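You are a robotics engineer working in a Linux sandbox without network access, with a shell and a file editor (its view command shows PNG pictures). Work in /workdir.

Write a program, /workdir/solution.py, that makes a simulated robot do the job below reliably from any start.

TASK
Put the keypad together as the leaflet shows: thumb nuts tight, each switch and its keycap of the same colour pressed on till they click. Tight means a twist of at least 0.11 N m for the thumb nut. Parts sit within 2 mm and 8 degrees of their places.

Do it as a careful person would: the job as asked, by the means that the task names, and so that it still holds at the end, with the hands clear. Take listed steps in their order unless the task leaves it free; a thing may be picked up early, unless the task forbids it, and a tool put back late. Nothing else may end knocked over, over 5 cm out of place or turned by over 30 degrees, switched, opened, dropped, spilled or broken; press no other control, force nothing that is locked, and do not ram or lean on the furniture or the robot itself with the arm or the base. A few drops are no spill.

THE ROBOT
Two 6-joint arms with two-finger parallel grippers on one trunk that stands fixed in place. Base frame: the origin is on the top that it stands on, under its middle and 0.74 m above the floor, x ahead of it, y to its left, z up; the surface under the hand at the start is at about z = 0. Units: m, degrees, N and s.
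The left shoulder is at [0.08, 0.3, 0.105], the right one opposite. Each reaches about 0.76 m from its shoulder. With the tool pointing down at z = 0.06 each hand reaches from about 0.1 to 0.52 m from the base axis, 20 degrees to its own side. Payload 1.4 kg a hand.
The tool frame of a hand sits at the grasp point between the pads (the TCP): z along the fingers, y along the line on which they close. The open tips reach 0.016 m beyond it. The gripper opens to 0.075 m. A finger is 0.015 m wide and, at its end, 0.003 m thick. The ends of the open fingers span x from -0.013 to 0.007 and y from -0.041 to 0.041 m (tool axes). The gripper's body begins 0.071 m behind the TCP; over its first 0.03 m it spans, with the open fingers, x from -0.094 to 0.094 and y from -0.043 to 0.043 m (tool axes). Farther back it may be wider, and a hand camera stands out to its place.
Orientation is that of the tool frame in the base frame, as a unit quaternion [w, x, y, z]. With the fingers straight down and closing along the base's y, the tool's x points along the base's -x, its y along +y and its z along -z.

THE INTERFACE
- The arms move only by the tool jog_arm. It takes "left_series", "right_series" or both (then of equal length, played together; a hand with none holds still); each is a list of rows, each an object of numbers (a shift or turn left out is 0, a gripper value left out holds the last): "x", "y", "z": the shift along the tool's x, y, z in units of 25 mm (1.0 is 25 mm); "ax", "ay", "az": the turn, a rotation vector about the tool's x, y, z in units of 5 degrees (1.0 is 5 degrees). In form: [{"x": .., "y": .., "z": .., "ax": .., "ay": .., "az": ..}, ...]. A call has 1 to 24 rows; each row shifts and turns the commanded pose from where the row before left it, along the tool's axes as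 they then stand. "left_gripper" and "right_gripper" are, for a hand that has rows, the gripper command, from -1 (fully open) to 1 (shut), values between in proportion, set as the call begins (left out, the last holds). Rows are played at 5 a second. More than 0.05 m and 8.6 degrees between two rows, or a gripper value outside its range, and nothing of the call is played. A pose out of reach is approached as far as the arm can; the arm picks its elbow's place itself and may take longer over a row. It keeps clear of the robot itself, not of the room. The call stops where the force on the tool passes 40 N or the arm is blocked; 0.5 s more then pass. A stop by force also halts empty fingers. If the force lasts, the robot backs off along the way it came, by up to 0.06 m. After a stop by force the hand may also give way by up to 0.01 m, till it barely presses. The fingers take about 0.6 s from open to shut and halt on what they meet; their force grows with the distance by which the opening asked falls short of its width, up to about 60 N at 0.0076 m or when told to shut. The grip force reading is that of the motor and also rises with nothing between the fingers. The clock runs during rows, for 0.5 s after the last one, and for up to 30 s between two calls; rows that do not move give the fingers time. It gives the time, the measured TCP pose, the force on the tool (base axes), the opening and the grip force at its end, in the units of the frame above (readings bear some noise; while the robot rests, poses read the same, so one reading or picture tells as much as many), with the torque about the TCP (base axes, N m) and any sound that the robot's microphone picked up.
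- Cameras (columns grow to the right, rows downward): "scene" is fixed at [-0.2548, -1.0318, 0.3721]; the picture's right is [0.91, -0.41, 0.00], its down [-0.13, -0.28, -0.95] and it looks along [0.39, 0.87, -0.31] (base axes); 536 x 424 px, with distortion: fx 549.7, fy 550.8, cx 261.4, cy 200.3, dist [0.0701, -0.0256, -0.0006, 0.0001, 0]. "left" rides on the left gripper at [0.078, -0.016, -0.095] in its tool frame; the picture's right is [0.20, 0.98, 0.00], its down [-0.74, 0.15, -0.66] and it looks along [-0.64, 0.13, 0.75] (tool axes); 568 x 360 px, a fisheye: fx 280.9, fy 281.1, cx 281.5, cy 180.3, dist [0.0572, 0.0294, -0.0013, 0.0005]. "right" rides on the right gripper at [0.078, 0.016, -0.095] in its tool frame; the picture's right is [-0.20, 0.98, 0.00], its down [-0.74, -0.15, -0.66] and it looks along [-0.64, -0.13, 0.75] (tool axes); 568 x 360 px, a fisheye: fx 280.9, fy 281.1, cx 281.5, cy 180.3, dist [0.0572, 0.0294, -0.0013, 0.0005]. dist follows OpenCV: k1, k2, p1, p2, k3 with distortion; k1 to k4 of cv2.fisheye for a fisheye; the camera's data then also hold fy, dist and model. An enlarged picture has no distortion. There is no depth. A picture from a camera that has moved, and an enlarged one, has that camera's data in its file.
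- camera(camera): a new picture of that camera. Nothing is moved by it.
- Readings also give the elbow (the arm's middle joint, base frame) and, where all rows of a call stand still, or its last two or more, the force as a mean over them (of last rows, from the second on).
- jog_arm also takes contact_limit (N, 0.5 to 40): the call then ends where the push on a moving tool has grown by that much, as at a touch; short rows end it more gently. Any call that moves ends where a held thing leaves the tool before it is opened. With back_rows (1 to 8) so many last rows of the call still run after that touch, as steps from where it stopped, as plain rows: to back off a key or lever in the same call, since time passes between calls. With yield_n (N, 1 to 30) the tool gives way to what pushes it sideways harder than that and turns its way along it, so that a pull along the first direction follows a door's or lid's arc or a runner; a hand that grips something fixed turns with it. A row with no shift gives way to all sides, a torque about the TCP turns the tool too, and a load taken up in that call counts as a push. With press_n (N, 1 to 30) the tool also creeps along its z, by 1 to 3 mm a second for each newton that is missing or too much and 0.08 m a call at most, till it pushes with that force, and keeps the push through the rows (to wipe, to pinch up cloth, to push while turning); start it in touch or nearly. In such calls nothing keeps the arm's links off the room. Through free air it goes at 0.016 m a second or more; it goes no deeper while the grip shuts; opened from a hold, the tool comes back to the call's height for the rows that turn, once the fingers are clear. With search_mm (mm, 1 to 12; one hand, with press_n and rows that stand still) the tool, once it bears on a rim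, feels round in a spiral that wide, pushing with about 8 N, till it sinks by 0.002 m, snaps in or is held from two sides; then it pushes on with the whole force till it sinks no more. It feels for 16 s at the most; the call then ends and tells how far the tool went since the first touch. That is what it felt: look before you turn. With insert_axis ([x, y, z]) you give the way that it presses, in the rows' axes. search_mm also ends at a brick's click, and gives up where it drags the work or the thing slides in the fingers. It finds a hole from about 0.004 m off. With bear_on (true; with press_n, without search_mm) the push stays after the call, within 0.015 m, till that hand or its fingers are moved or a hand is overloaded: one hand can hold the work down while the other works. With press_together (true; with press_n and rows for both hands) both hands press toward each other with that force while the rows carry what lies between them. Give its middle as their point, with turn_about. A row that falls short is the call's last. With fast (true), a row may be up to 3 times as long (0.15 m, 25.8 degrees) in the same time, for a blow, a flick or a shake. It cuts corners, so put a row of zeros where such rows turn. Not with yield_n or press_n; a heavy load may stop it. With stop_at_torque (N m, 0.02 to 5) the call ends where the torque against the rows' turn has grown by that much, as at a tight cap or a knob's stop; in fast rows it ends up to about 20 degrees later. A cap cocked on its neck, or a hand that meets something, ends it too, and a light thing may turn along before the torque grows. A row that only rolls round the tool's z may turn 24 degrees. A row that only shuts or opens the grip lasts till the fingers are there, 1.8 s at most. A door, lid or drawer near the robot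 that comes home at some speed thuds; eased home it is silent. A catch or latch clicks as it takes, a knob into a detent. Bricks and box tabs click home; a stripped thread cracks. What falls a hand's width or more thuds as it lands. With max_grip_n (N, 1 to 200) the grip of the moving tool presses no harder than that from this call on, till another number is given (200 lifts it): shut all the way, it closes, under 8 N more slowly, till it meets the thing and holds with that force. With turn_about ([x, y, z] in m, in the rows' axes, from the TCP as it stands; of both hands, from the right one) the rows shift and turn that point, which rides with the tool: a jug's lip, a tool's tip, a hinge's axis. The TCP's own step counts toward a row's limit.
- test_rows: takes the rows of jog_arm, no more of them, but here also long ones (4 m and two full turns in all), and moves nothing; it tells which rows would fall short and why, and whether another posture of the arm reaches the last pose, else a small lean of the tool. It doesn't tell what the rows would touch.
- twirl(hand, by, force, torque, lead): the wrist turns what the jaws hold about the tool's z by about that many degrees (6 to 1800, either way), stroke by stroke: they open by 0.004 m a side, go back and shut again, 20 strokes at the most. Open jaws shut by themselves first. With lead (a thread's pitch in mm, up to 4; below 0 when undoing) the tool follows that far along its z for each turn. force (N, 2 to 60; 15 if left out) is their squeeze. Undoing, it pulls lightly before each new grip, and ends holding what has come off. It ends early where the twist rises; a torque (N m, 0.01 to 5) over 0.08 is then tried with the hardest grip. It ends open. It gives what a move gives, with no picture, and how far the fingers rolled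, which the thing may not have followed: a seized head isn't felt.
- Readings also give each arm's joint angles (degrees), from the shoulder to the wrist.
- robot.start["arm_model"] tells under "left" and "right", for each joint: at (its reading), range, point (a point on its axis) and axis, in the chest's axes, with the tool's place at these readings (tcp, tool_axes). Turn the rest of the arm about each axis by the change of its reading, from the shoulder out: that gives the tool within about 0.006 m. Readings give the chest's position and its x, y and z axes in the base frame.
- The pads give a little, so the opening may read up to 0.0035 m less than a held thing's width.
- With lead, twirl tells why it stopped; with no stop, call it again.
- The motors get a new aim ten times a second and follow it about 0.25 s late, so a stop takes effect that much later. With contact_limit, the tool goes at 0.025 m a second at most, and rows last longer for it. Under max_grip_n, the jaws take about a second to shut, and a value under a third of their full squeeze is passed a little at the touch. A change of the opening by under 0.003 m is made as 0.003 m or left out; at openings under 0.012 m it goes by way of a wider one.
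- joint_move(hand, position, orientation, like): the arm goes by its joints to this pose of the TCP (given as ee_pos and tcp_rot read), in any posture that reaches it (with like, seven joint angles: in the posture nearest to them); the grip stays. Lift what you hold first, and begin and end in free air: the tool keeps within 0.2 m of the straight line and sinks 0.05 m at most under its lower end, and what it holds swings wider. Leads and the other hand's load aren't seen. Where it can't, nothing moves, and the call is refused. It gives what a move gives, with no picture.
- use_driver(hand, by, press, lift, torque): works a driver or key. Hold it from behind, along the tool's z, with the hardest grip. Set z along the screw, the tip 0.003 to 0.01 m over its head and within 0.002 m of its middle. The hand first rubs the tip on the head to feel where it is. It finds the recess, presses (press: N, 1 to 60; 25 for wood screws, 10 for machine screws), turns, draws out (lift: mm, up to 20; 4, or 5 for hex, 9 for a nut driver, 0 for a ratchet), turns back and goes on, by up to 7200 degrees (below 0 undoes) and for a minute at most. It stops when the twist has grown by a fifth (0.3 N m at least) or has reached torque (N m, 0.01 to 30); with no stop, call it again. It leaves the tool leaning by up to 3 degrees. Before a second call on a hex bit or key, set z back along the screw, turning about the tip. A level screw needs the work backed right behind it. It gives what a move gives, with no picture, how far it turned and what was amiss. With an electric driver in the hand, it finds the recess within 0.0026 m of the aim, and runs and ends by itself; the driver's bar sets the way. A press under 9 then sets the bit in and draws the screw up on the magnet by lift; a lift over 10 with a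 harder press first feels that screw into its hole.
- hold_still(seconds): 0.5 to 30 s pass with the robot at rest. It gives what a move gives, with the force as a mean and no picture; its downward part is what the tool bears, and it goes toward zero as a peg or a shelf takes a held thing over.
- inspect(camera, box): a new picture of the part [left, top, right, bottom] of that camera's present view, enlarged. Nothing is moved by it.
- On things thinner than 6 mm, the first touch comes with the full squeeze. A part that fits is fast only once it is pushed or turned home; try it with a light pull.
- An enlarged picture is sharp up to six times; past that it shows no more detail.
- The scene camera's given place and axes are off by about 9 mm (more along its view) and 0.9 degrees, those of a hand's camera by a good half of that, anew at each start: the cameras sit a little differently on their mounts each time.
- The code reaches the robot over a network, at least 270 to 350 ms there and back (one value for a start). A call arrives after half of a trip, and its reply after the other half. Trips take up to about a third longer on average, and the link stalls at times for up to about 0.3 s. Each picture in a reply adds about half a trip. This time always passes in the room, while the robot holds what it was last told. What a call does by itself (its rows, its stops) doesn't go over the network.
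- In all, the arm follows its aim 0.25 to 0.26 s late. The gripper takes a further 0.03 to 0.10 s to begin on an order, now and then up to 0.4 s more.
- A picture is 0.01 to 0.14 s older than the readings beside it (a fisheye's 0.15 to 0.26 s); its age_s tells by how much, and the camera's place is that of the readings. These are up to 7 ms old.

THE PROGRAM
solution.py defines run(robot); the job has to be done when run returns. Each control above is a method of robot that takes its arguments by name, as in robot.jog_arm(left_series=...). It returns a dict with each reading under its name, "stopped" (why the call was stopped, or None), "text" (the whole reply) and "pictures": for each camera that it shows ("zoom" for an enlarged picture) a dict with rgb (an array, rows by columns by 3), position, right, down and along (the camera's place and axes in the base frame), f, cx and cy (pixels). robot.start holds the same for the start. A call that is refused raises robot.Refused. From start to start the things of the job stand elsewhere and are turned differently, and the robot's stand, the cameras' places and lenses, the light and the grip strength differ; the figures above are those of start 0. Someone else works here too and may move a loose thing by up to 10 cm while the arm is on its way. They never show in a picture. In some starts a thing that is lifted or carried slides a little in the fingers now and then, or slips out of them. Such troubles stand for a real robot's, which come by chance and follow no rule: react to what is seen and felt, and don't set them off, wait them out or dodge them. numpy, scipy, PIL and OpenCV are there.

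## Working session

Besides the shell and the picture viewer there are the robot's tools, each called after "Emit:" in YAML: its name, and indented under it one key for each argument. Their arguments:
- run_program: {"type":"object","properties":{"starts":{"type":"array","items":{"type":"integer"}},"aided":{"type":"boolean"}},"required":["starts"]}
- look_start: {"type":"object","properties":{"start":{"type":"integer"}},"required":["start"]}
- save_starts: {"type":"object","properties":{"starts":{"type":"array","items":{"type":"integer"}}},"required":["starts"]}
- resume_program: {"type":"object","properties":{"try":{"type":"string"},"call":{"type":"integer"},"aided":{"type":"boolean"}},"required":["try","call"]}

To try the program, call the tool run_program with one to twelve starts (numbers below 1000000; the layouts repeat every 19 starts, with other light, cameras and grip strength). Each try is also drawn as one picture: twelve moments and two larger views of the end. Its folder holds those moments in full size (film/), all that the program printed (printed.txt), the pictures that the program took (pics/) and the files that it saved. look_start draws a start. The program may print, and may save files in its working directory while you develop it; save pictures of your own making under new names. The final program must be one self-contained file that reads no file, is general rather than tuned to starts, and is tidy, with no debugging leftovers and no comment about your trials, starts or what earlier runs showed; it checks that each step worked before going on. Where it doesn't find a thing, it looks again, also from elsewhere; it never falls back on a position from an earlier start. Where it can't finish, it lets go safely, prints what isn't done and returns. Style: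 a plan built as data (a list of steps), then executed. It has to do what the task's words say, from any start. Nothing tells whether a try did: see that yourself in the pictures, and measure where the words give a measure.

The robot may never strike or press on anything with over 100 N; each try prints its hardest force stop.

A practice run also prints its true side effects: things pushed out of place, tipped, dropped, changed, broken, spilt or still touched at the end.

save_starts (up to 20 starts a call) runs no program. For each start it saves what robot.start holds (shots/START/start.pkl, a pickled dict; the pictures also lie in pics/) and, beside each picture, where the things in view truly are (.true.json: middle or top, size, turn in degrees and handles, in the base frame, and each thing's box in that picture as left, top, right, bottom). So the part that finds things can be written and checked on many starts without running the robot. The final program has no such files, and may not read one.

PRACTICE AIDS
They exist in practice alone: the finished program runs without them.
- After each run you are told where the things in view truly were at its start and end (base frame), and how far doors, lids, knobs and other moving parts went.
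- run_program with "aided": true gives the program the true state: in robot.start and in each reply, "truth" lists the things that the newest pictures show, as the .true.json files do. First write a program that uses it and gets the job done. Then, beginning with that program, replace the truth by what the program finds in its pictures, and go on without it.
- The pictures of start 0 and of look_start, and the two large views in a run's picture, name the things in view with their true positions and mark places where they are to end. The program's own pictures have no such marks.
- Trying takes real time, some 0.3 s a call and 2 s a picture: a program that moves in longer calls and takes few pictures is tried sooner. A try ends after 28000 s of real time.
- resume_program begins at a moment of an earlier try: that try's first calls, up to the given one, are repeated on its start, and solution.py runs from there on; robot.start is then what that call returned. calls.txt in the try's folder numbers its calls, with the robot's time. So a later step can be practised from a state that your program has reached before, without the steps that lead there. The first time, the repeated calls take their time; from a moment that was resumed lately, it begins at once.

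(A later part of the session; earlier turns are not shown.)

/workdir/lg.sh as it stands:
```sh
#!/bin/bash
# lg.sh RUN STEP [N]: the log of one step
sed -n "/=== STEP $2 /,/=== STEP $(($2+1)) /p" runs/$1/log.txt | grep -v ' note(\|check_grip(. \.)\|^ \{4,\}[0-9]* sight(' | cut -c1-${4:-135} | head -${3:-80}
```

```bash
cd /workdir && cat src/j_hands.py
```

```text
# ---------------------------------------------------------------- what the hands do

STATIONS = [(azimuth, radius, height, roll) for azimuth in range(-75, 121, 15) for roll in (-90, 0, 90)
            for radius, height in ((0.27, 0.15), (0.33, 0.11))]
AIMS = ((0, 3), (0, 0), (0, 0), (0, 0), (0, 0.6), (0, -0.6), (0.7, 0), (-0.7, 0))  # the first feels for a stud's top
LOOKS = 22
LAG = 4.0
TWIST = 0.2
PITCH = 0.8


class Hands:
    """The things that the arms can do. Each raises Trouble where it finds that it didn't work."""

    def __init__(self, link, things):
        self.link, self.things, self.case = link, things, things[0]
        self.arms = [Arm(link, name) for name in ("left", "right")]
        self.room, self.awake = Room(self.arms), False
        self.planner, self.lookout = Planner(self.room, things), Lookout(self.room, things)

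    # ---- getting about

    def go(self, arm, goal, space=None):
        """Go to a posture by a safe route."""
        load = load_points(arm.part.shape, arm.grip) if arm.part else None
        for route in itertools.islice((space or self.planner.space()).routes(arm, goal, arm.opening, load), 8):
            poses = arm.path(route)
            if not any(arm.shortfalls(poses)):
                arm.trace(poses)
                return
        raise Trouble(f"the {arm.name} arm finds no safe way")

    def park(self, arm):
        if np.abs(arm.q - arm.parking).max() > 8:
            self.go(arm, arm.parking)

    def make_way(self, arm):
        self.park(next(other for other in self.arms if other is not arm))

    def permits(self, arm, poses, opening=None):
        """Whether the robot lets the tool take all these poses, with the fingers so far open."""
        if any(map(arm.cramped, poses)):
            self.make_way(arm)
            if opening and abs(arm.opening - opening) > 3 * MM:
                arm.open(opening)
        return all([arm.allowed(T) for T in poses])

    def travel(self, arm, T):
        """Bring the tool to a pose in free air, with the other arm out of the way."""
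        self.make_way(arm)
        goal = arm.joints(T, 0)
        if goal is None:
            raise Trouble(f"a pose is out of the {arm.name} arm's reach")
        if np.any(np.greater(gap(arm.pose, T), (0.02, 10))):
            self.go(arm, goal)
        if gap(arm.pose, T)[0] > 0.05:
            raise Trouble(f"the {arm.name} arm didn't arrive")
        arm.move(T, rest=1)

    # ---- looking about

    def wake(self):
        """Draw the arms in, find how their cameras sit, and look over the whole table."""
        self.room.views = self.room.views or [HandView(arm.lens, arm) for arm in self.arms]
        self.room.chart(self.things)
        for arm in self.arms:
            for azimuth in (0, -25, -50):
                if not arm.mount_known:
                    self.travel(arm, arm.station(azimuth, 0.24, 0.14))
                    arm.parking = arm.q if azimuth == 0 else arm.parking
                    arm.find_mount()
            if not arm.mount_known:
                raise Trouble(f"the {arm.name} camera doesn't make out its fingers")
        self.search(self.things, whole=True)
        self.planner.margin = 0.009
        space = self.planner.space()
        for arm in self.arms:
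            postures = [arm.drawn_in(base, 0.23, 0) for base in (-25, -10, 0, 15)]
            arm.parking = min(postures, key=lambda q: round(space.risk(arm, q, 0.04) / 2))
        self.awake = True

    def search(self, things, whole=False):
        """Look from place after place, first near where they were, till these things are found."""
        points = GROUND[::5, ::5]
        reach = np.min([np.linalg.norm(points - arm.chain.foot, axis=-1) for arm in self.arms], 0)
        worth = 1.0 * ((reach > 0.07) & (reach < 0.62) & (points[..., 0] > -0.04))
        for thing in things:
            if thing.lost:
                worth *= 1 + 40 * np.exp(-0.5 * (np.linalg.norm(points - thing.middle, axis=-1) / 0.07) ** 2)
        stations = [(arm, T, arm.overlooks(T, points)) for arm in self.arms
                    for T in (arm.station(*station) for station in STATIONS)]
        self.lookout.no_parts.clear()
        for _ in range(36):
            missing = [thing for thing in things if not thing.found]
            if not missing and not whole:
                break
            space, weight = self.planner.space(), worth * np.where(self.room.tall[::5, ::5] < 0.15, 1, 0.15)
            gains = [(weight * shown).sum() / (1 + norm(T[:3, 3] - arm.pose[:3, 3])) for arm, T, shown in stations]
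            safe = (k for k in np.argsort(gains)[::-1] if space.cost(stations[k][0], [stations[k][1]], 0.02) < 8)
            best = next(safe, None)
            if best is None or (not missing and gains[best] < 110):
                break
            arm, T, shown = stations.pop(best)
            with contextlib.suppress(Trouble):
                if not arm.part and arm.opening > 0.016:
                    arm.open(0.013)
                self.travel(arm, T)
                self.lookout.scan(arm)
                worth *= 1 - 0.9 * shown
        self.room.chart(self.things, afresh=True)

    def find(self, things):
        """Those of the things whose places are known, looking for them if none is."""
        if not any(thing.found for thing in things):
            self.search(things[:1])
        if not any(thing.found for thing in things):
            raise Trouble(f"the {things[0]} isn't to be found")
        return [thing for thing in things if thing.found]

    # ---- picking up and putting down

    def approach(self, arm, thing, grasp):
        """Stand off from a thing and look at it; tell whether it lies as expected."""
        expected = grasp.on(resting(thing))
        self.planner.failed.append((arm, expected))
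        self.travel(arm, expected @ shift(z=-STAND_OFF))
        arm.open(HANDLING[thing.kind].opening)
        thing.found = self.lookout.confirm(arm, thing)
        as_expected = thing.found and np.all(np.less(gap(expected, grasp.on(resting(thing))), (0.012, 12)))
        if thing.found and not as_expected:
            self.planner.failed.pop()
        return as_expected and arm.allowed(grasp.on(resting(thing)))

    def pick(self, arm, thing, grasp):
        """Take a thing that the hand stands off from, and lift it."""
        handling = HANDLING[thing.kind]
        for back in (0.02, 0.007):
            expected = grasp.on(resting(thing))
            arm.settle(expected @ shift(z=-back), 1.5 * MM, 2)
            thing.found = self.lookout.confirm(arm, thing, 0.008, learn=False)
            if not thing.found or np.any(np.greater(gap(expected, grasp.on(resting(thing))), (0.008, 15))):
                raise Trouble(f"the {thing} isn't where it was")
        T = grasp.on(resting(thing))
        thing.untouched = False
        arm.settle(T)
        if gap(arm.pose, T)[0] > 0.007:
            raise Trouble(f"the fingers don't get to the {thing}")
        grip = inv(arm.pose) @ resting(thing)
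        if abs(T[2, 1]) > 0.12:  # canted fingers would wedge it against the table
            arm.shut(12)
            arm.move(raised(arm.pose, 5 * MM))
        arm.shut(handling.squeeze)
        if not -6 < arm.opening / MM - handling.width < 4:
            raise Trouble(f"the fingers didn't close on the {thing}")
        arm.part, arm.grip = thing, thing.squared(grip)
        arm.rise(0.015 if thing is self.case else 0.028)
        self.lookout.check_grip(arm)
        self.planner.failed.pop()

    def lower(self, arm, P):
        """Let the held part down toward a pose till something bears it. Gives how far the tool then lags (mm)."""
        tool = P @ inv(arm.grip)
        sent = arm.pose[2, 3]
        while tool[2, 3] - 0.01 < arm.pose[2, 3] < sent + LAG * MM:
            sent -= 2 * MM
            arm.move(raised(blend(arm.pose, at_height(tool, arm.pose[2, 3]), 0.3), -2 * MM))
        return (arm.pose[2, 3] - sent) / MM

    def let_go(self, arm, lag=0.0):
        """Stop pushing, open and draw back."""
        if lag > 1:
            arm.move(raised(arm.pose, (lag - 1) * MM))
        if arm.part:
            arm.part.left_by(arm)
        arm.part = None
        arm.open(arm.opening + 0.012)
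        arm.rise(0.03)

    def put_down(self, arm, P):
        T = P @ inv(arm.grip)
        self.travel(arm, raised(T, 0.02))
        arm.settle(raised(T, 0.006), 2 * MM, 2)
        lag = self.lower(arm, P)
        if arm.part.kind in SMALL and angle(P[:3, 2], Z) > UPRIGHT:
            with contextlib.suppress(Trouble):
                self.roll_upright(arm, lag)
        self.let_go(arm, lag)

    def roll_upright(self, arm, lag):
        """Hold a tilted part lightly and drag it over the table till it has turned upright between the pads."""
        arm.shut(3)
        tilts = []
        for _ in range(8):
            start, down = arm.read, np.clip(7 - lag, 0, 2)
            way = (-6 * unit((arm.pose @ arm.grip)[:3, 2] * (1, 1, 0)) - down * Z) * MM
            arm.trace([pose(p=way * share) @ start for share in (0, 0.5, 1)], rest=1)
            lag += down + (arm.read - start)[2, 3] / MM
            self.lookout.check_grip(arm)
            tilts.append(angle((arm.pose @ arm.grip)[:3, 2], Z))
            if tilts[-1] < UPRIGHT or (len(tilts) > 3 and tilts[-1] > tilts[-4] - 5):
                break

    # ---- working on the keypad

    def miss(self, arm, site):
        """The held part's pose seen from its site, and how far it is to the side and over it (mm)."""
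        self.lookout.sight(arm, afresh=False)
        Q = inv(self.case.T @ site) @ arm.pose @ arm.grip
        ends = np.outer((-1, 1), X) * 0.8 * arm.part.shape.corners[:, 0].max() * (arm.part.kind != "nut")
        return Q, np.linalg.norm((apply(Q, ends) - ends)[:, :2], axis=1).max() / MM, Q[2, 3] / MM

    def seat(self, arm, site):
        """Bring the held part onto its site. Gives the tool's lag there, or None if the case or the grip changed."""
        part, handling, before = arm.part, HANDLING[arm.part.kind], self.case.T @ site @ inv(arm.grip)
        aside = shift(y=0.04 * np.sign(apply(inv(self.case.T), arm.chain.foot)[1]) * (part.kind == "plate"))
        self.travel(arm, raised(self.case.T @ aside @ site, (handling.rim + 15) * MM) @ inv(arm.grip))
        self.lookout.sight(arm)
        if np.any(np.greater(gap(before, self.case.T @ site @ inv(arm.grip)), (0.02, 8))):
            return None
        for height in (15, 7)[part.kind != "plate":]:
            arm.move(self.case.T @ site @ shift(z=(handling.rim + height) * MM) @ inv(arm.grip), rest=1)
        self.link.clicked = False
        for aim in AIMS[part.kind != "nut":]:
            sideways = inv(site) @ inv(self.case.T) @ arm.pose
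            inside = -np.inf if aim == AIMS[0] else handling.rest + handling.doubt
            over, lag = self.feed(arm, site @ pose(p=sideways[:3, :2] @ aim * (MM, MM, 0)), inside)
            if over < inside:
                return lag
            if part.kind in SMALL and lag > LAG:  # the rim's height tells its distance better than its size does
                ray = apply(inv(self.case.T @ site), arm.camera().eye[:3, 3])
                site = site @ pose(p=ray / ray[2] * np.clip(over - handling.rim, -4, 4) * MM)
            arm.move(raised(arm.pose, (lag + 5) * MM), rest=1)
        arm.grip_score *= part.kind in LARGE
        raise Trouble(f"the {part} doesn't go onto its seat")

    def feed(self, arm, site, inside):
        """Steer the held part down by sight till it stops, easing off whenever it bears on the rim askew.

        Below the height inside, a light touch is enough. Gives its height over the site and the tool's lag (mm).
        """
        handling, sent, over = HANDLING[arm.part.kind], np.inf, np.inf
        for look in range(LOOKS):
            before, (Q, aside, over) = over, self.miss(arm, site)
            high, caught = over > handling.rim + 1.2, over < handling.rim - 1.5
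            sent = over if high and over < before - 1 else min(sent, over)
            lag, centred = over - sent, caught or aside < handling.play + 0.02 * look
            if lag > (2.5 if over < inside else 6.5) or over < inside - 3.1 or look == LOOKS - 1:
                return over, lag
            if centred:
                down = np.clip(over - handling.rim - 0.5, 2.5, 4) + 1.5 * caught
            else:
                down = np.clip(over - handling.rim - 0.8 * aside, 0, 4) + min(2 - lag, 0)
            sent -= down
            beyond = 0 if centred else -0.4 * MM * unit(Q[:3, 3] * (1, 1, 0))
            step = pose(blend(Q, np.eye(4), 0.8 if high else 0.3)[:3, :3], beyond + (over - down) * MM * Z)
            arm.move(self.case.T @ site @ step @ inv(arm.grip), rest=1)

    def press_home(self, arm):
        """Push a part down till it clicks or a firm push is spent, then ease off without pulling."""
        calls = 0
        try:
            while not self.link.clicked and calls < 3:
                calls += 1
                arm.press(30, 10)
                if arm.force[2] > 27:
                    break
            if not self.link.clicked and arm.force[2] < 32:
                arm.move(raised(arm.pose, -5 * MM), step=0.002, rest=2, may_stop=True)
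        finally:
            for _ in range(calls + 1):
                if arm.force[2] > 14:
                    arm.press(6, 11)
            for _ in range(3):
                if arm.force[2] > 6.5:
                    arm.move(raised(arm.pose, 2 * MM), rest=1)

    def way_to(self, part, rise):
        """An arm and a grasp for the spot so far over a part of the keypad; other ones each time that it is asked."""
        P = raised(part.T, rise)
        ways = self.planner.ranked(self.planner.space(), P, itertools.product(self.arms, grasps(part.kind)),
                                   lambda arm, grasp: abs(grasp.lean) / 4 + softness(arm, part.T))
        for _, arm, grasp in ways:
            if self.permits(arm, [P @ grasp.T]):
                self.planner.failed.append((arm, grasp.on(P)))
                return arm, grasp
        raise Trouble(f"the {part} is out of reach")

    def locate(self, arm, part):
        """Where a part that an arm has put on the case lies, and the view. A lost case is first found again."""
        if not self.case.found or norm(arm.pose[:3, 3] - part.middle) > 0.12:
            self.find([self.case])
            arm, grasp = self.way_to(part, 0.035)
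            self.travel(arm, raised(part.T, 0.035) @ grasp.T)
        return self.lookout.locate_on_case(arm, part)

    def tap(self, part):
        """Push a key down with the tips of the shut fingers."""
        rise = part.shape.corners[:, 2].max() - HANDLING[part.kind].tip * MM
        arm, grasp = self.way_to(part, rise)
        for height in (0.015, 0.006):
            self.travel(arm, raised(part.T, rise + height) @ grasp.T)
            if arm.opening > 0.003:
                arm.shut(30)
            self.lookout.sight(arm, afresh=height > 0.01)
        arm.settle(raised(part.T, rise + 0.002) @ grasp.T, tries=2)
        self.press_home(arm)
        part.stops += 1
        if self.link.clicked:
            self.planner.failed.pop()
        arm.rise(0.02)
        arm.open(HANDLING[part.kind].opening)
        return arm

    def screw_down(self, arm, nut, in_hand):
        """Turn a nut on its stud stroke by stroke, till it takes a twist well over the one asked."""
        handling, idle = HANDLING["nut"], [0.05]
        first, last = self.planner.arc(self.planner.seating_space(), arm, nut.T)[1:3]

        def hold(degrees):
            return nut.T @ Grasp("nut", degrees).T

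        def turned():
            return first - 90 + wrap(heading(-(inv(nut.T) @ arm.pose)[:3, 0]) - first + 90)

        def sweep(start, end, **options):
            turns = np.linspace(start, end, int(abs(end - start) / 8.1) + 2)
            return arm.trace([arm.aim(hold(degrees)) for degrees in turns], **options)

        if not in_hand:
            self.travel(arm, raised(hold(first), 0.025))
            arm.open(handling.opening)
        for stroke in range(int(3600 / (first - last))):
            if stroke or not in_hand:
                if stroke % 3 == in_hand:
                    arm.play([STILL])
                    self.lookout.sight(arm, nut, afresh=not stroke)
                arm.settle(hold(first), tries=3)
            arm.shut(200)
            if not 0.012 < arm.opening < 0.021:
                raise Trouble("the fingers didn't close on the nut")
            start = turned()
            stiff = sweep(start, last, may_stop=True, stop_at_torque=0.1) or arm.twist > np.median(idle) + 0.08
            idle += [arm.twist] * (not stiff)
            for degrees in turned() - np.arange(0, 42, 3) if stiff else ():
                if arm.twist < np.median(idle) + TWIST and degrees > last - 12:
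                    sweep(degrees, degrees - 3)
            tight = arm.twist >= np.median(idle) + TWIST
            height = nut.site[2, 3] / MM - PITCH * (start - turned()) / 360
            nut.site = at_height(nut.site, max(height, handling.seat) * MM)
            arm.open(handling.opening)
            if tight:
                return
            sweep(turned(), first)
        raise Trouble("the nut doesn't get tight")
```

```bash
cd /workdir && cat src/h_plan.py
```

```text
# ---------------------------------------------------------------- choosing grasps and places

@dataclass(frozen=True)
class Handling:
    """How a kind of part is held and seated. Lengths are in mm."""
    width: float            # between the fingers
    tip: float              # height of the finger tips on the part
    squeeze: float          # in N
    seat: float = 0.0       # height of its seat in the case
    rim: float = 0.0        # how far over its seat it stops when it is askew
    rest: float = 0.0       # how far over its seat it stops when it is in
    play: float = 0.0       # how far to the side it may be and still go in
    doubt: float = 1.6      # how much too high it may seem and still be in
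    offsets: tuple = (0,)   # where along it the fingers may hold it, the better places first
    sideways: tuple = ()    # where on its axis it is held when it lies on its side, and how far the tips go past that

    @property
    def opening(self):
        return (self.width + 12) * MM


HANDLING = {"case": Handling(53, 3.0, 50),
            "board": Handling(30, -1.2, 40, 15.25, 1.2, 0.0, 0.6, offsets=(30, 18, 45, -18, -30, -45)),
            "plate": Handling(34, -1.0, 40, 18.0, 11.6, 0.0, 0.65, offsets=(30, 18, 45, -18, -30, -45, 76, -76)),
            "nut": Handling(18, 4.0, 45, 22.0, 7.6, 5.2, 0.45, 0.8, sideways=(6.5, 4.5)),
            "switch": Handling(16, 6.2, 30, 17.3, 4.9, 1.0, 0.55, sideways=(5.5, -2.0)),
            "keycap": Handling(18, 1.5, 40, 28.7, 4.8, 1.2, 0.55, sideways=(4.0, -1.5))}
PAD = np.array([1.2, 0, 14]) * MM
TIPS = np.array([(-3.7, 0, 16), (7, 0, 16)]) * MM
LEANS, EASY_LEANS = (-42, 31), (-37, 25)
SKEWS, CANTS = (0, 14, -14, 27, -27), (0, 10, -10, 18, -18)
UPRIGHT, TOPPLES = 20, 42
STAND_OFF = 0.045
DETOUR = 30.0


@dataclass(frozen=True)
class Grasp:
    """A way to hold a part: the hand's turn about the part's z, its lean about the closing line, its place along it.

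    Where there is no room for that, the hand is skewed or canted, and the part turns to the pads as they shut.
    """
    kind: str
    yaw: float = 0
    lean: float = 0
    offset: float = 0
    skew: float = 0
    cant: float = 0

    @property
    def drawback(self):
        askew = abs(self.skew) / 3 + abs(self.cant) / 1.5
        return 0.6 * HANDLING[self.kind].offsets.index(self.offset) + (DETOUR + askew if askew else 0)

    def T(self):
        T = turn(Z, self.yaw) @ shift(-self.offset * MM) @ pose(DOWN)
        if abs(self.lean) > 48:
            height, past = np.multiply(HANDLING[self.kind].sideways, MM)
            T = T @ turn(Y, self.lean) @ turn(Z, self.skew) @ turn(X, self.cant) @ shift(-PAD[0], 0, past - TIP)
            return raised(T, height)
        T = T @ turn(Z, self.skew) @ turn(X, self.cant) @ turn(Y, self.lean) @ pose(p=-PAD)
        return raised(T, HANDLING[self.kind].tip * MM / (1 + abs(self.cant) / 10) - apply(T, TIPS)[:, 2].min())

    def on(self, P):
        """The tool's pose for a part at P, with the hand and its finger tips kept off what the part lies on."""
        T, shape = P @ self.T, SHAPES[self.kind]
        T = T @ pose(p=PAD) @ turn(Y, np.clip(lean_of(T), *LEANS) - lean_of(T)) @ pose(p=-PAD)
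        tips = apply(T, [tip + side * HANDLING[self.kind].opening / 2 * Y for tip in TIPS for side in (-1, 1)])
        ground = apply(P, shape.corners)[:, 2].min()
        if self.kind == "board" or (self.kind == "plate" and ground > TRAY + 0.004):
            ground -= 0.003
        return raised(T, max(ground + 0.8 * MM - tips[:, 2].min(), 0))


@functools.lru_cache(None)
def grasps(kind, askew=False):
    """The ways to hold a part: the square ones, or all."""
    if kind in LARGE:
        return [Grasp(kind, *way) for way in itertools.product((0, 180), range(-36, 25, 12), HANDLING[kind].offsets)]
    yaws, leans = range(0, 360, 30 if kind == "nut" else 90), range(-180, 180, 6)
    skews, cants = SKEWS if askew and kind != "nut" else (0,), CANTS if askew else (0,)
    return [Grasp(kind, *way) for way in itertools.product(yaws, leans, (0,), skews, cants)]


def resting(thing):
    """The thing's pose, set level where it is nearly so; a tilted nut gets its y level."""
    R = thing.T[:3, :3]
    if angle(R[:, 2], Z) < (2 if thing.kind in LARGE else 8):
        R = swing(R[:, 2], Z) @ R
    elif thing.kind == "nut":
        R = R @ rot(Z * wrap(heading(R[2]), 180) * DEG)
    return pose(R, thing.middle - R @ thing.shape.middle)


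def lean_of(T):
    """How far a tool is leant about its closing line, in degrees; below 0 its camera is lowered."""
    return heading((-T[2, 2], T[2, 0]))


def too_steep(lean):
    """By how many degrees a lean goes beyond those that leave the hand well clear of the table."""
    return abs(lean - np.clip(lean, *EASY_LEANS))


def softness(arm, T):
    """A cost for fine work at T: the farther the arm reaches, the less exact and the less firm it is."""
    return (max(norm((T[:3, 3] - arm.chain.foot)[:2]) - 0.33, 0) / 0.03) ** 2


def load_points(shape, grip):
    """Points all over a held part, in the tool frame."""
    low, high = shape.corners.min(0), shape.corners.max(0)
    along = np.linspace(low[0], high[0], 2 + int((high[0] - low[0]) / 0.03))
    return apply(grip, list(itertools.product(along, (low[1], high[1]), (low[2],))) + [(0, 0, high[2])])


def cost_of(option):
    return option[0]


def site_of(step):
    return shift(step.x * MM, 0, HANDLING[step.kind].seat * MM)


class Planner:
    """Chooses which arm takes a part how, how it goes onto its seat and where it is put down on the way."""

    def __init__(self, room, things):
        self.room, self.arms, self.things, self.case = room, room.arms, things, things[0]
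        self.margin, self.failed = 0.03, []

    def space(self, without=()):
        without = [*without, *(arm.part for arm in self.arms)]
        if self.case in without:
            without += [thing for thing in self.things if thing.site is not None]
        return Space(self.room, [thing for thing in self.things if thing.found and thing not in without], self.margin)

    def on_floor(self, thing):
        """The thing's resting pose, no lower than the table or tray under it."""
        P = resting(thing)
        return raised(P, max(min(self.room.floor[cells(thing.middle)], TRAY) - thing.lowest(P), 0))

    def seating_space(self):
        return self.space([thing for thing in self.things if thing.site is not None])

    @staticmethod
    def arc(space, arm, N):
        """The cost of turning a nut at N, the hand's first and last turn about it in a stroke, and its poses."""
        turns = heading(N[:3, 3] - arm.chain.foot) - heading(N[:3, 0]) + np.arange(110, -111, -10)
        poses = [raised(N @ Grasp("nut", degrees).T, 0.004) for degrees in turns]
        costs = [space.cost(arm, [T], 0.03) for T in poses]
        cost, first, last = min((max(costs[k:k + count + 1]) + 0.6 * (17 - count), k, k + count)
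                                for count in range(7, 18) for k in range(len(turns) - count))
        return cost, turns[first], turns[last], poses[first:last + 1]

    def ending(self, space, arm, step, grip, C):
        """The cost of seating a part that is held so, with the case at C, its best site and the tool's poses there."""
        handling, site, best = HANDLING[step.kind], site_of(step), (np.inf, None, [])
        if step.kind == "nut":
            if angle(grip[:3, 2], -Z) > 8:
                return best
            cost, first, _, stroke = self.arc(space, arm, C @ site)
            turns = [first - heading(-inv(grip)[:3, 0])] * int(cost < np.inf)
        else:
            cost, turns, stroke = 0.0, range(0, 360, SYMMETRY[step.kind]), None
        for seat in (site @ turn(Z, degrees) for degrees in turns):
            tool = seat @ inv(grip)
            too_deep = site[2, 3] + (handling.tip - 2.5) * MM - apply(tool, TIPS)[:, 2].min()
            across = step.kind == "nut" or abs(tool[1, 1]) > 0.98
            if across and too_deep < 0 and LEANS[0] < lean_of(tool) < LEANS[1] - 2:
                poses = [raised(C @ tool, height * MM) for height in (handling.rest, handling.rim + 15)]
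                total = cost + space.cost(arm, poses, handling.opening) + 0.12 * abs(lean_of(tool))
                total += softness(arm, poses[0]) * (0.3 if step.kind in LARGE else 1) + 20 * tool[0, 0] * site[0, 3]
                best = min(best, (total, seat, stroke or poses[:1]), key=cost_of)
        return best

    def endings(self, step, C, space=None):
        """A function that tells the cost of seating the step's part for an arm and a grasp."""
        space = space or self.seating_space()

        @functools.lru_cache(None)
        def cost(arm, yaw, lean, offset):
            grip = inv(Grasp(step.kind, yaw, lean, offset).T)
            return self.ending(space, arm, step, grip, C)[0] if lean % 12 == 0 and -40 < lean < 30 else np.inf

        return lambda arm, grasp: cost(arm, grasp.yaw * (step.kind == "board"), grasp.lean, grasp.offset)

    def least(self, step, C, space=None):
        """The least cost of seating the step's part."""
        endings = self.endings(step, C, space)
        ways = itertools.product((0, 180), range(-24, 13, 12), HANDLING[step.kind].offsets[::4])
        return min(endings(arm, Grasp(step.kind, *way)) for way in ways for arm in self.arms)

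    def ranked(self, space, P, options, onward, limit=np.inf):
        """These (arm, grasp) options for a part at P with their costs, counting what comes after; cheapest first."""
        def rest_of(arm, grasp):
            T = grasp.on(P)
            tried = sum(other is arm and np.all(np.less(gap(T, B), (0.015, 15))) for other, B in self.failed)
            return 6 * tried + space.cost(arm, [T, T @ shift(z=-STAND_OFF)], HANDLING[grasp.kind].opening)

        stages = (lambda arm, grasp: np.inf if arm.chain.solve(P @ grasp.T, -10) is None else 0, onward, rest_of)
        queue = []
        for number, (arm, grasp) in enumerate(options):
            R = P[:3, :3] @ grasp.T[:3, :3]
            if abs(R[2, 1]) < 0.42 and LEANS[0] < lean_of(R) < LEANS[1]:
                cost = 0.06 * abs(lean_of(R)) + too_steep(lean_of(R)) + 25 * abs(R[2, 1]) + grasp.drawback
                heapq.heappush(queue, (cost, number, 0, arm, grasp))
        while queue and queue[0][0] < limit:
            cost, number, stage, arm, grasp = heapq.heappop(queue)
            if stage == len(stages):
                yield cost, arm, grasp
            else:
                heapq.heappush(queue, (cost + stages[stage](arm, grasp), number, stage + 1, arm, grasp))

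    def best_grasp(self, space, P, options, onward, limit=np.inf):
        return next(self.ranked(space, P, options, onward, limit), (limit, None, None))

    def onward(self, step):
        """A function that tells the cost of all that follows a grasp: seating the part, or putting it down first."""
        endings, detour = self.endings(step, self.case.T), DETOUR * (1 + (step.kind in LARGE))
        return lambda arm, grasp: min(endings(arm, grasp), detour + 0.25 * too_steep(grasp.lean))

    def choices(self, step, things):
        """The ways to take one of these things for a step, as (thing, arm, grasp), the better ones first."""
        options, onward = list(itertools.product(self.arms, grasps(step.kind, True))), self.onward(step)

        def ways(thing):
            for cost, arm, grasp in self.ranked(self.space([thing]), self.on_floor(thing), options, onward):
                yield cost, (thing, arm, grasp)

        return (way for _, way in heapq.merge(*map(ways, things), key=cost_of))

    def free_spots(self, space, arms):
        """Places on the bare table, those first that lie well for these arms."""
        points = GROUND[::6, ::6][space.clearance[::6, ::6] > 0.022]
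        costs = sum((np.linalg.norm(points - arm.chain.foot, axis=1) - 0.28) ** 2 / 0.005 for arm in arms)
        costs += 60 * np.maximum(0.05 - space.clearance[cells(points)], 0) + 20 * np.maximum(0.12 - points[:, 0], 0)
        spots = []
        for point in points[np.argsort(costs)][:400]:
            if all(norm(point - other) > 0.03 for other in spots):
                spots.append(point)
        return spots

    def put_down_pose(self, arm, step):
        """Where the held part is put down: as near upright as the hand allows, and ready for the next grasp."""
        shape, kind, space, onward = arm.part.shape, arm.part.kind, self.space(), self.onward(step)
        options = sorted(itertools.product(self.arms, grasps(kind)), key=lambda option: onward(*option))
        lean, hand, load = lean_of(inv(arm.grip)), pose(inv(arm.grip)[:3, :3]), load_points(shape, arm.grip)
        spots = self.free_spots(space, {arm, options[0][0]})[:5 if kind in SMALL else 40]

        def over(spot, T):
            lowest = min(apply(T @ arm.grip, shape.corners)[:, 2].min(), apply(T, TIPS)[:, 2].min() - 0.8 * MM)
            return pose(p=(spot - apply(T @ arm.grip, shape.middle)) * (1, 1, 0) - lowest * Z) @ T

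        def next_grasp(spot, yaw, tilt):
            P, ways = turn(Z, yaw), options[:24]
            if abs(tilt) > TOPPLES:
                P, ways = pose((P @ hand @ turn(Y, 90 * np.sign(tilt)) @ arm.grip)[:3, :3]), options
                P = pose(p=-apply(P, shape.middle) * (1, 1, 0) - apply(P, shape.corners)[:, 2].min() * Z) @ P
            return self.best_grasp(space, pose(p=spot) @ P, ways, onward, 3 * DETOUR)[0]

        best = (np.inf, None)
        for share in (1, 0.7, 0.3):
            tilt = np.clip(lean, *np.multiply(EASY_LEANS, share)) - lean
            for spot, yaw in itertools.product(spots, range(0, 360, 30)):
                T = over(spot, turn(Z, yaw) @ hand @ turn(Y, tilt))
                if space.clearance[cells(apply(T, load))].min() > 0.008:
                    dragged = pose(p=(T @ arm.grip)[:3, 2] * (-0.025, -0.025, 0)) @ T
                    cost = space.cost(arm, [T, raised(T, 0.025), dragged], HANDLING[kind].opening) + 0.2 * abs(tilt)
                    if cost < best[0]:
                        best = min(best, (cost + next_grasp(spot, yaw, tilt), T), key=cost_of)
            if best[0] < DETOUR:
                break
        if best[1] is None:
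            raise Trouble(f"there is no room to put the {arm.part} down")
        return best[1] @ arm.grip

    def hardship(self, steps, C, limit):
        """The cost of the hardest small and the hardest large part with the case at C, up to a limit."""
        space, worst = self.space([self.case]), [0.0, 0.0]
        for step in steps:
            thing, large = next(thing for thing in self.things if thing.kind == step.kind), step.kind in LARGE
            cost = self.least(step, C, space)
            if large and thing.found and cost < limit:
                options, endings = itertools.product(self.arms, grasps(step.kind)), self.endings(step, C, space)
                cost = self.best_grasp(self.space([thing]), self.on_floor(thing), options, endings, cost + DETOUR)[0]
            worst[large] = max(worst[large], cost)
            if sum(worst) >= limit:
                return limit
        return sum(worst)

    def case_moves(self, space):
        """Free places near the case's own, each with the cost of moving it there; the cheapest first."""
        C, found = resting(self.case), []
        flat = at_height(pose(swing(C[:3, 2], Z) @ C[:3, :3], C[:3, 3]), C[2, 3] * (angle(C[:3, 2], Z) < 3))
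        footprint = np.mgrid[-100:101:5, -26:27:4, 0:1].reshape(3, -1).T * MM
        for x, y, yaw in itertools.product(*[np.arange(-90, 91, 15)] * 2, range(-60, 61, 12)):
            goal = shift(x * MM, y * MM) @ flat @ turn(Z, yaw)
            clearance = space.clearance[cells(apply(goal, footprint))].min() / MM
            size = np.hypot(x, y) / 4 + abs(yaw) / 3 + DETOUR * (np.hypot(x, y) > 45 or abs(yaw) > 25)
            if clearance > 9:
                found.append((size + (max(30 - clearance, 0) / 4) ** 2, goal))
        return sorted(found, key=cost_of)

    def case_move(self, steps):
        """The least move of the case that brings these steps well within reach: arm, grasp and pose, or None."""
        C, space = resting(self.case), self.space([self.case])
        steps = [step for step in steps if step is steps[0] or step.kind in LARGE or abs(step.x) > HOLES[-2]]
        steps.sort(key=lambda step: step.kind != "nut")
        small = [step for step in steps if step.kind in SMALL]
        best = self.hardship(steps, C, 6 * DETOUR) if angle(C[:3, 2], Z) < 3 else 6 * DETOUR, None
        for size, goal in self.case_moves(space) if best[0] > 1.3 * DETOUR else ():
            if size + 10 > best[0]:
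                break
            cost = size + self.hardship(steps, goal, best[0] - size)
            if cost < best[0] and any(self.hardship(small, shift(x * MM, y * MM) @ goal, BLOCKED) == BLOCKED
                                      for x, y in ((7, 0), (-7, 0), (0, 7), (0, -7))):
                cost += DETOUR / 2
            if cost < best[0]:
                def onward(arm, grasp):
                    return space.cost(arm, [grasp.on(goal), raised(grasp.on(goal), 0.025)], HANDLING["case"].opening)
                _, arm, grasp = self.best_grasp(space, C, itertools.product(self.arms, grasps("case")), onward)
                best = (cost, (arm, grasp, goal)) if arm else best
        return best[1]
```

```bash
cd /workdir && ./lg.sh 064_start59 4 110 150; tail -5 runs/064_start59/printed.txt; ls runs/064_start59 | head -30
```

```text
=== STEP 4 tighten the brass nut call 344 t 539 real 513
  344 search([brass nut])
    345 open(L 0.013) -> None F[-0.9, 0.5, -0.2] w13.3 tw -0.04 
    348 travel(L <195 66 150 h120 t0>) -> None  
    348 scan(L)
      350 rec hue 38 [320. 124.  30.] nut 0.68 <342 122 -4 h-92 t1> tilt 1
      351 rec hue 38 [297. 156.  30.] nut 1.00 <301 157 21 h-78 t1> tilt 1
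      352 rec hue 37 [320. 124.  30.] nut 0.69 <342 122 -4 h-93 t1> tilt 1
      353 rec hue 38 [297. 156.  30.] nut 1.01 <301 157 21 h-73 t0> tilt 0
      = (0, array([-0.3, -0. ,  0.2]))
  !! choose there is no way to take it
PRINT tighten the brass nut: there is no way to take it
  355 search([brass nut])
    356 travel(L <195 66 150 h120 t0>) -> None  
    356 scan(L)
      358 rec hue 37 [ 337. -111.    9.] None 0.00 <0 0 0 h0 t0> tilt 0
      359 rec hue 38 [321. 122.  30.] nut 0.68 <342 122 -4 h-91 t1> tilt 1
      360 rec hue 38 [300. 157.  30.] nut 1.01 <302 157 20 h-74 t0> tilt 0
      361 rec hue 37 [ 337. -111.    9.] None 0.00 <0 0 0 h0 t0> tilt 0
      362 rec hue 38 [321. 122.  30.] nut 0.67 <342 122 -4 h-90 t1> tilt 1
      363 rec hue 38 [300. 157.  30.] nut 1.01 <301 157 21 h-76 t1> tilt 1
      = (0, array([-0.3, -0. ,  0.2]))
  !! choose there is no way to take it
PRINT tighten the brass nut: there is no way to take it
  365 search([brass nut])
    366 travel(L <195 66 150 h120 t0>) -> None  
    366 scan(L)
      368 rec hue 38 [320. 123.  30.] nut 0.68 <343 123 -5 h-92 t1> tilt 1
      369 rec hue 38 [299. 157.  30.] nut 1.01 <301 158 21 h-79 t1> tilt 1
      370 rec hue 38 [321. 123.  30.] nut 0.68 <342 123 -4 h-92 t1> tilt 1
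      371 rec hue 38 [299. 157.  30.] nut 1.02 <302 158 20 h-74 t1> tilt 1
      = (0, array([-0.3, -0. ,  0.2]))
371 choose(tighten the brass nut) -> [brass nut L g(90,24,0,0,18)]  cpu 2.7
371 approach(L brass nut g(90,24,0,0,18))
  374 travel(L <334 183 63 h-172 t30>) -> None  
  375 open(L 0.03) -> None F[-1.6, 0.1, -0.4] w30.3 tw 0.01 
  376 refit brass nut 0.89 n196 d [  1.6 -14.7  14.8   1.2  -6.6  -0. ]
376 choose(tighten the brass nut) -> [brass nut L g(30,0,0)]  
376 approach(L brass nut g(30,0,0))
  379 travel(L <302 155 83 h136 t0>) -> None  
  380 open(L 0.03) -> None F[1.4, -0.7, 0.2] w30.3 tw -0.02 
  381 refit brass nut 0.87 n41 d [-0.9  3.3 -0.2  8.2 13.7  0. ]
381 choose(tighten the brass nut) -> [brass nut L g(0,0,0)]  
381 approach(L brass nut g(0,0,0))
  384 travel(L <296 145 81 h55 t11>) -> None  
  385 open(L 0.03) -> None F[-0.8, -0.3, 0.1] w30.3 tw 0.04 
  386 refit brass nut 1.05 n38 d [-0.4 -3.4  1.8 -6.7 -8.6  0. ]
386 choose(tighten the brass nut) -> [brass nut L g(30,0,0)]  
386 approach(L brass nut g(30,0,0))
  389 travel(L <301 155 84 h136 t0>) -> None  
  390 open(L 0.03) -> None F[-0.5, -0.3, -0.9] w30.3 tw 0.00 
  391 refit brass nut 0.77 n62 d [-0.7  2.4  0.3 -0.2 -0.5  0. ]
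391 pick(L brass nut g(30,0,0))
  393 settle(L <303 157 59 h136 t0> 0.0015 2) -> None [-0.6 -0.2  0.4  0.1  0.2 -0.2] 
  394 refit brass nut 0.91 n77 d [ 0.5  0.5 -0.2  0.2  2.8  0. ]
  395 settle(L <304 156 46 h136 t0> 0.0015 2) -> None [-0.2  0.7  0.5  0.2 -0.1 -0.1] 
  396 refit brass nut 0.95 n84 d [ 0.3  1.  -0.9  0.3  0.2 -0. ]
  397 settle(L <305 156 38 h136 t0>) -> None [ 0.5 -0.2  0.2  0.2 -0.1 -0.1] 
  398 shut(L 45) -> None F[0.4, -0.6, 1.5] w15.5 
  400 settle(L <304 156 66 h137 t0> 0.0056 3) -> None [-0.4  1.3  0.1 -0.3  0.1 -0.1] 
    401 refit brass nut 0.79 n154 d [-3.1 -1.5  2.5 -3.8  9.8 -0. ]
  401 check_grip(L) -> None (array([  1. ,   0.6,  17.6, -43.9, 164.2,   4. ]), np.float64(0.53)) 
401 put_down_pose(L tighten the brass nut) -> <188 32 0 h-90 t0>  
402 put_down(L <188 32 0 h-90 t0>)
  405 travel(L <188 30 38 h120 t10>) -> None  
  407 settle(L <188 30 24 h120 t10> 0.002 2) -> None [  7.6  -5.7 -15.    1.1   2.5  -0.2] 
    [410 jog_arm] stopped in row 1 (left hand): the force on the tool passed its limit at 42 N (the readings are from after the stop); the commanded p
    !! lower the left arm was stopped in row 1 (left hand): the force on the tool passed its limit at 42 N (the readings are from after the stop); the
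  !! put_down the left arm was stopped in row 1 (left hand): the force on the tool passed its limit at 42 N (the readings are from after the stop); th
PRINT tighten the brass nut: the left arm was stopped in row 1 (left hand): the force on the tool passed its limit at 42 N (the readings are from afte
413 settle(L <175 49 66 h119 t6> 0.004 3) -> None [-4.7 -0.7  6.1  0.4 -0.6 -0.2] 
414 put_down_pose(L tighten the brass nut) -> <188 32 0 h-90 t0>  
415 put_down(L <188 32 0 h-90 t0>)
  418 travel(L <188 30 38 h120 t10>) -> None  
  420 settle(L <188 30 24 h120 t10> 0.002 2) -> None [ 10.2  -3.2 -14.2   0.8   3.4   0.1] 
    [422 jog_arm] stopped in row 1 (left hand): the force on the tool passed its limit at 41 N (the readings are from after the stop); the commanded p
    !! lower the left arm was stopped in row 1 (left hand): the force on the tool passed its limit at 41 N (the readings are from after the stop); the
  !! put_down the left arm was stopped in row 1 (left hand): the force on the tool passed its limit at 41 N (the readings are from after the stop); th
PRINT tighten the brass nut: the left arm was stopped in row 1 (left hand): the force on the tool passed its limit at 41 N (the readings are from afte
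425 settle(L <171 56 64 h120 t4> 0.004 3) -> None [-5.1  0.7  5.7 -0.2 -1.2 -0.3] 
426 put_down_pose(L tighten the brass nut) -> <188 32 0 h-90 t0>  
427 put_down(L <188 32 0 h-90 t0>)
  430 travel(L <188 30 38 h120 t10>) -> None  
  432 settle(L <188 30 24 h120 t10> 0.002 2) -> None [ 13.   -3.2 -14.9   0.9   3.9  -0.1] 
    [435 jog_arm] stopped in row 1 (left hand): the force on the tool passed its limit at 44 N (the readings are from after the stop); the commanded p
    !! lower the left arm was stopped in row 1 (left hand): the force on the tool passed its limit at 44 N (the readings are from after the stop); the
  !! put_down the left arm was stopped in row 1 (left hand): the force on the tool passed its limit at 44 N (the readings are from after the stop); th
PRINT tighten the brass nut: the left arm was stopped in row 1 (left hand): the force on the tool passed its limit at 44 N (the readings are from afte
438 settle(L <166 62 63 h120 t2> 0.004 3) -> None [-7.1  1.   3.1 -0.4 -2.   0. ] 
439 put_down_pose(L tighten the brass nut) -> <188 32 0 h-90 t0>  
440 put_down(L <188 32 0 h-90 t0>)
  443 travel(L <188 30 38 h120 t10>) -> None  
  445 settle(L <188 30 24 h120 t10> 0.002 2) -> None [ 12.3  -3.1 -15.2   0.8   3.4   0.1] 
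    [448 jog_arm] stopped in row 1 (left hand): the force on the tool passed its limit at 42 N (the readings are from after the stop); the commanded p
    !! lower the left arm was stopped in row 1 (left hand): the force on the tool passed its limit at 42 N (the readings are from after the stop); the
  !! put_down the left arm was stopped in row 1 (left hand): the force on the tool passed its limit at 42 N (the readings are from after the stop); th
PRINT tighten the brass nut: the left arm was stopped in row 1 (left hand): the force on the tool passed its limit at 42 N (the readings are from afte
451 settle(L <167 61 63 h120 t3> 0.004 3) -> None [-6.9  1.2  2.6 -0.3 -1.5  0. ] 
452 put_down_pose(L tighten the brass nut) -> <188 32 0 h-90 t0>  
453 put_down(L <188 32 0 h-90 t0>)
  456 travel(L <188 30 38 h120 t10>) -> None  
  458 settle(L <188 30 24 h120 t10> 0.002 2) -> None [ 10.6  -3.2 -15.3   0.7   3.1  -0. ] 
    [461 jog_arm] stopped in row 1 (left hand): the force on the tool passed its limit at 40 N (the readings are from after the stop); the commanded p
    !! lower the left arm was stopped in row 1 (left hand): the force on the tool passed its limit at 40 N (the readings are from after the stop); the
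  !! put_down the left arm was stopped in row 1 (left hand): the force on the tool passed its limit at 40 N (the readings are from after the stop); th
PRINT tighten the brass nut: the left arm was stopped in row 1 (left hand): the force on the tool passed its limit at 40 N (the readings are from afte
464 settle(L <169 58 62 h120 t3> 0.004 3) -> None [-5.6  1.6  3.7 -0.4 -1.2 -0.2] 
465 put_down_pose(L tighten the brass nut) -> <188 32 0 h-90 t0>  
466 put_down(L <188 32 0 h-90 t0>)
  469 travel(L <188 30 38 h120 t10>) -> None  
tighten the brass nut: the left arm was stopped in row 2 (left hand): the held thing left the tool; the comman
tighten the brass nut: it isn't where it was
tighten the brass nut: it isn't where it was
tighten the brass nut: the brass nut isn't to be found
undone 11
calls.txt
chart.png
dbg
film
film.png
log.txt
pics
printed.txt
solution.py
step1.pkl
step2.pkl
step3.pkl
step4.pkl
```

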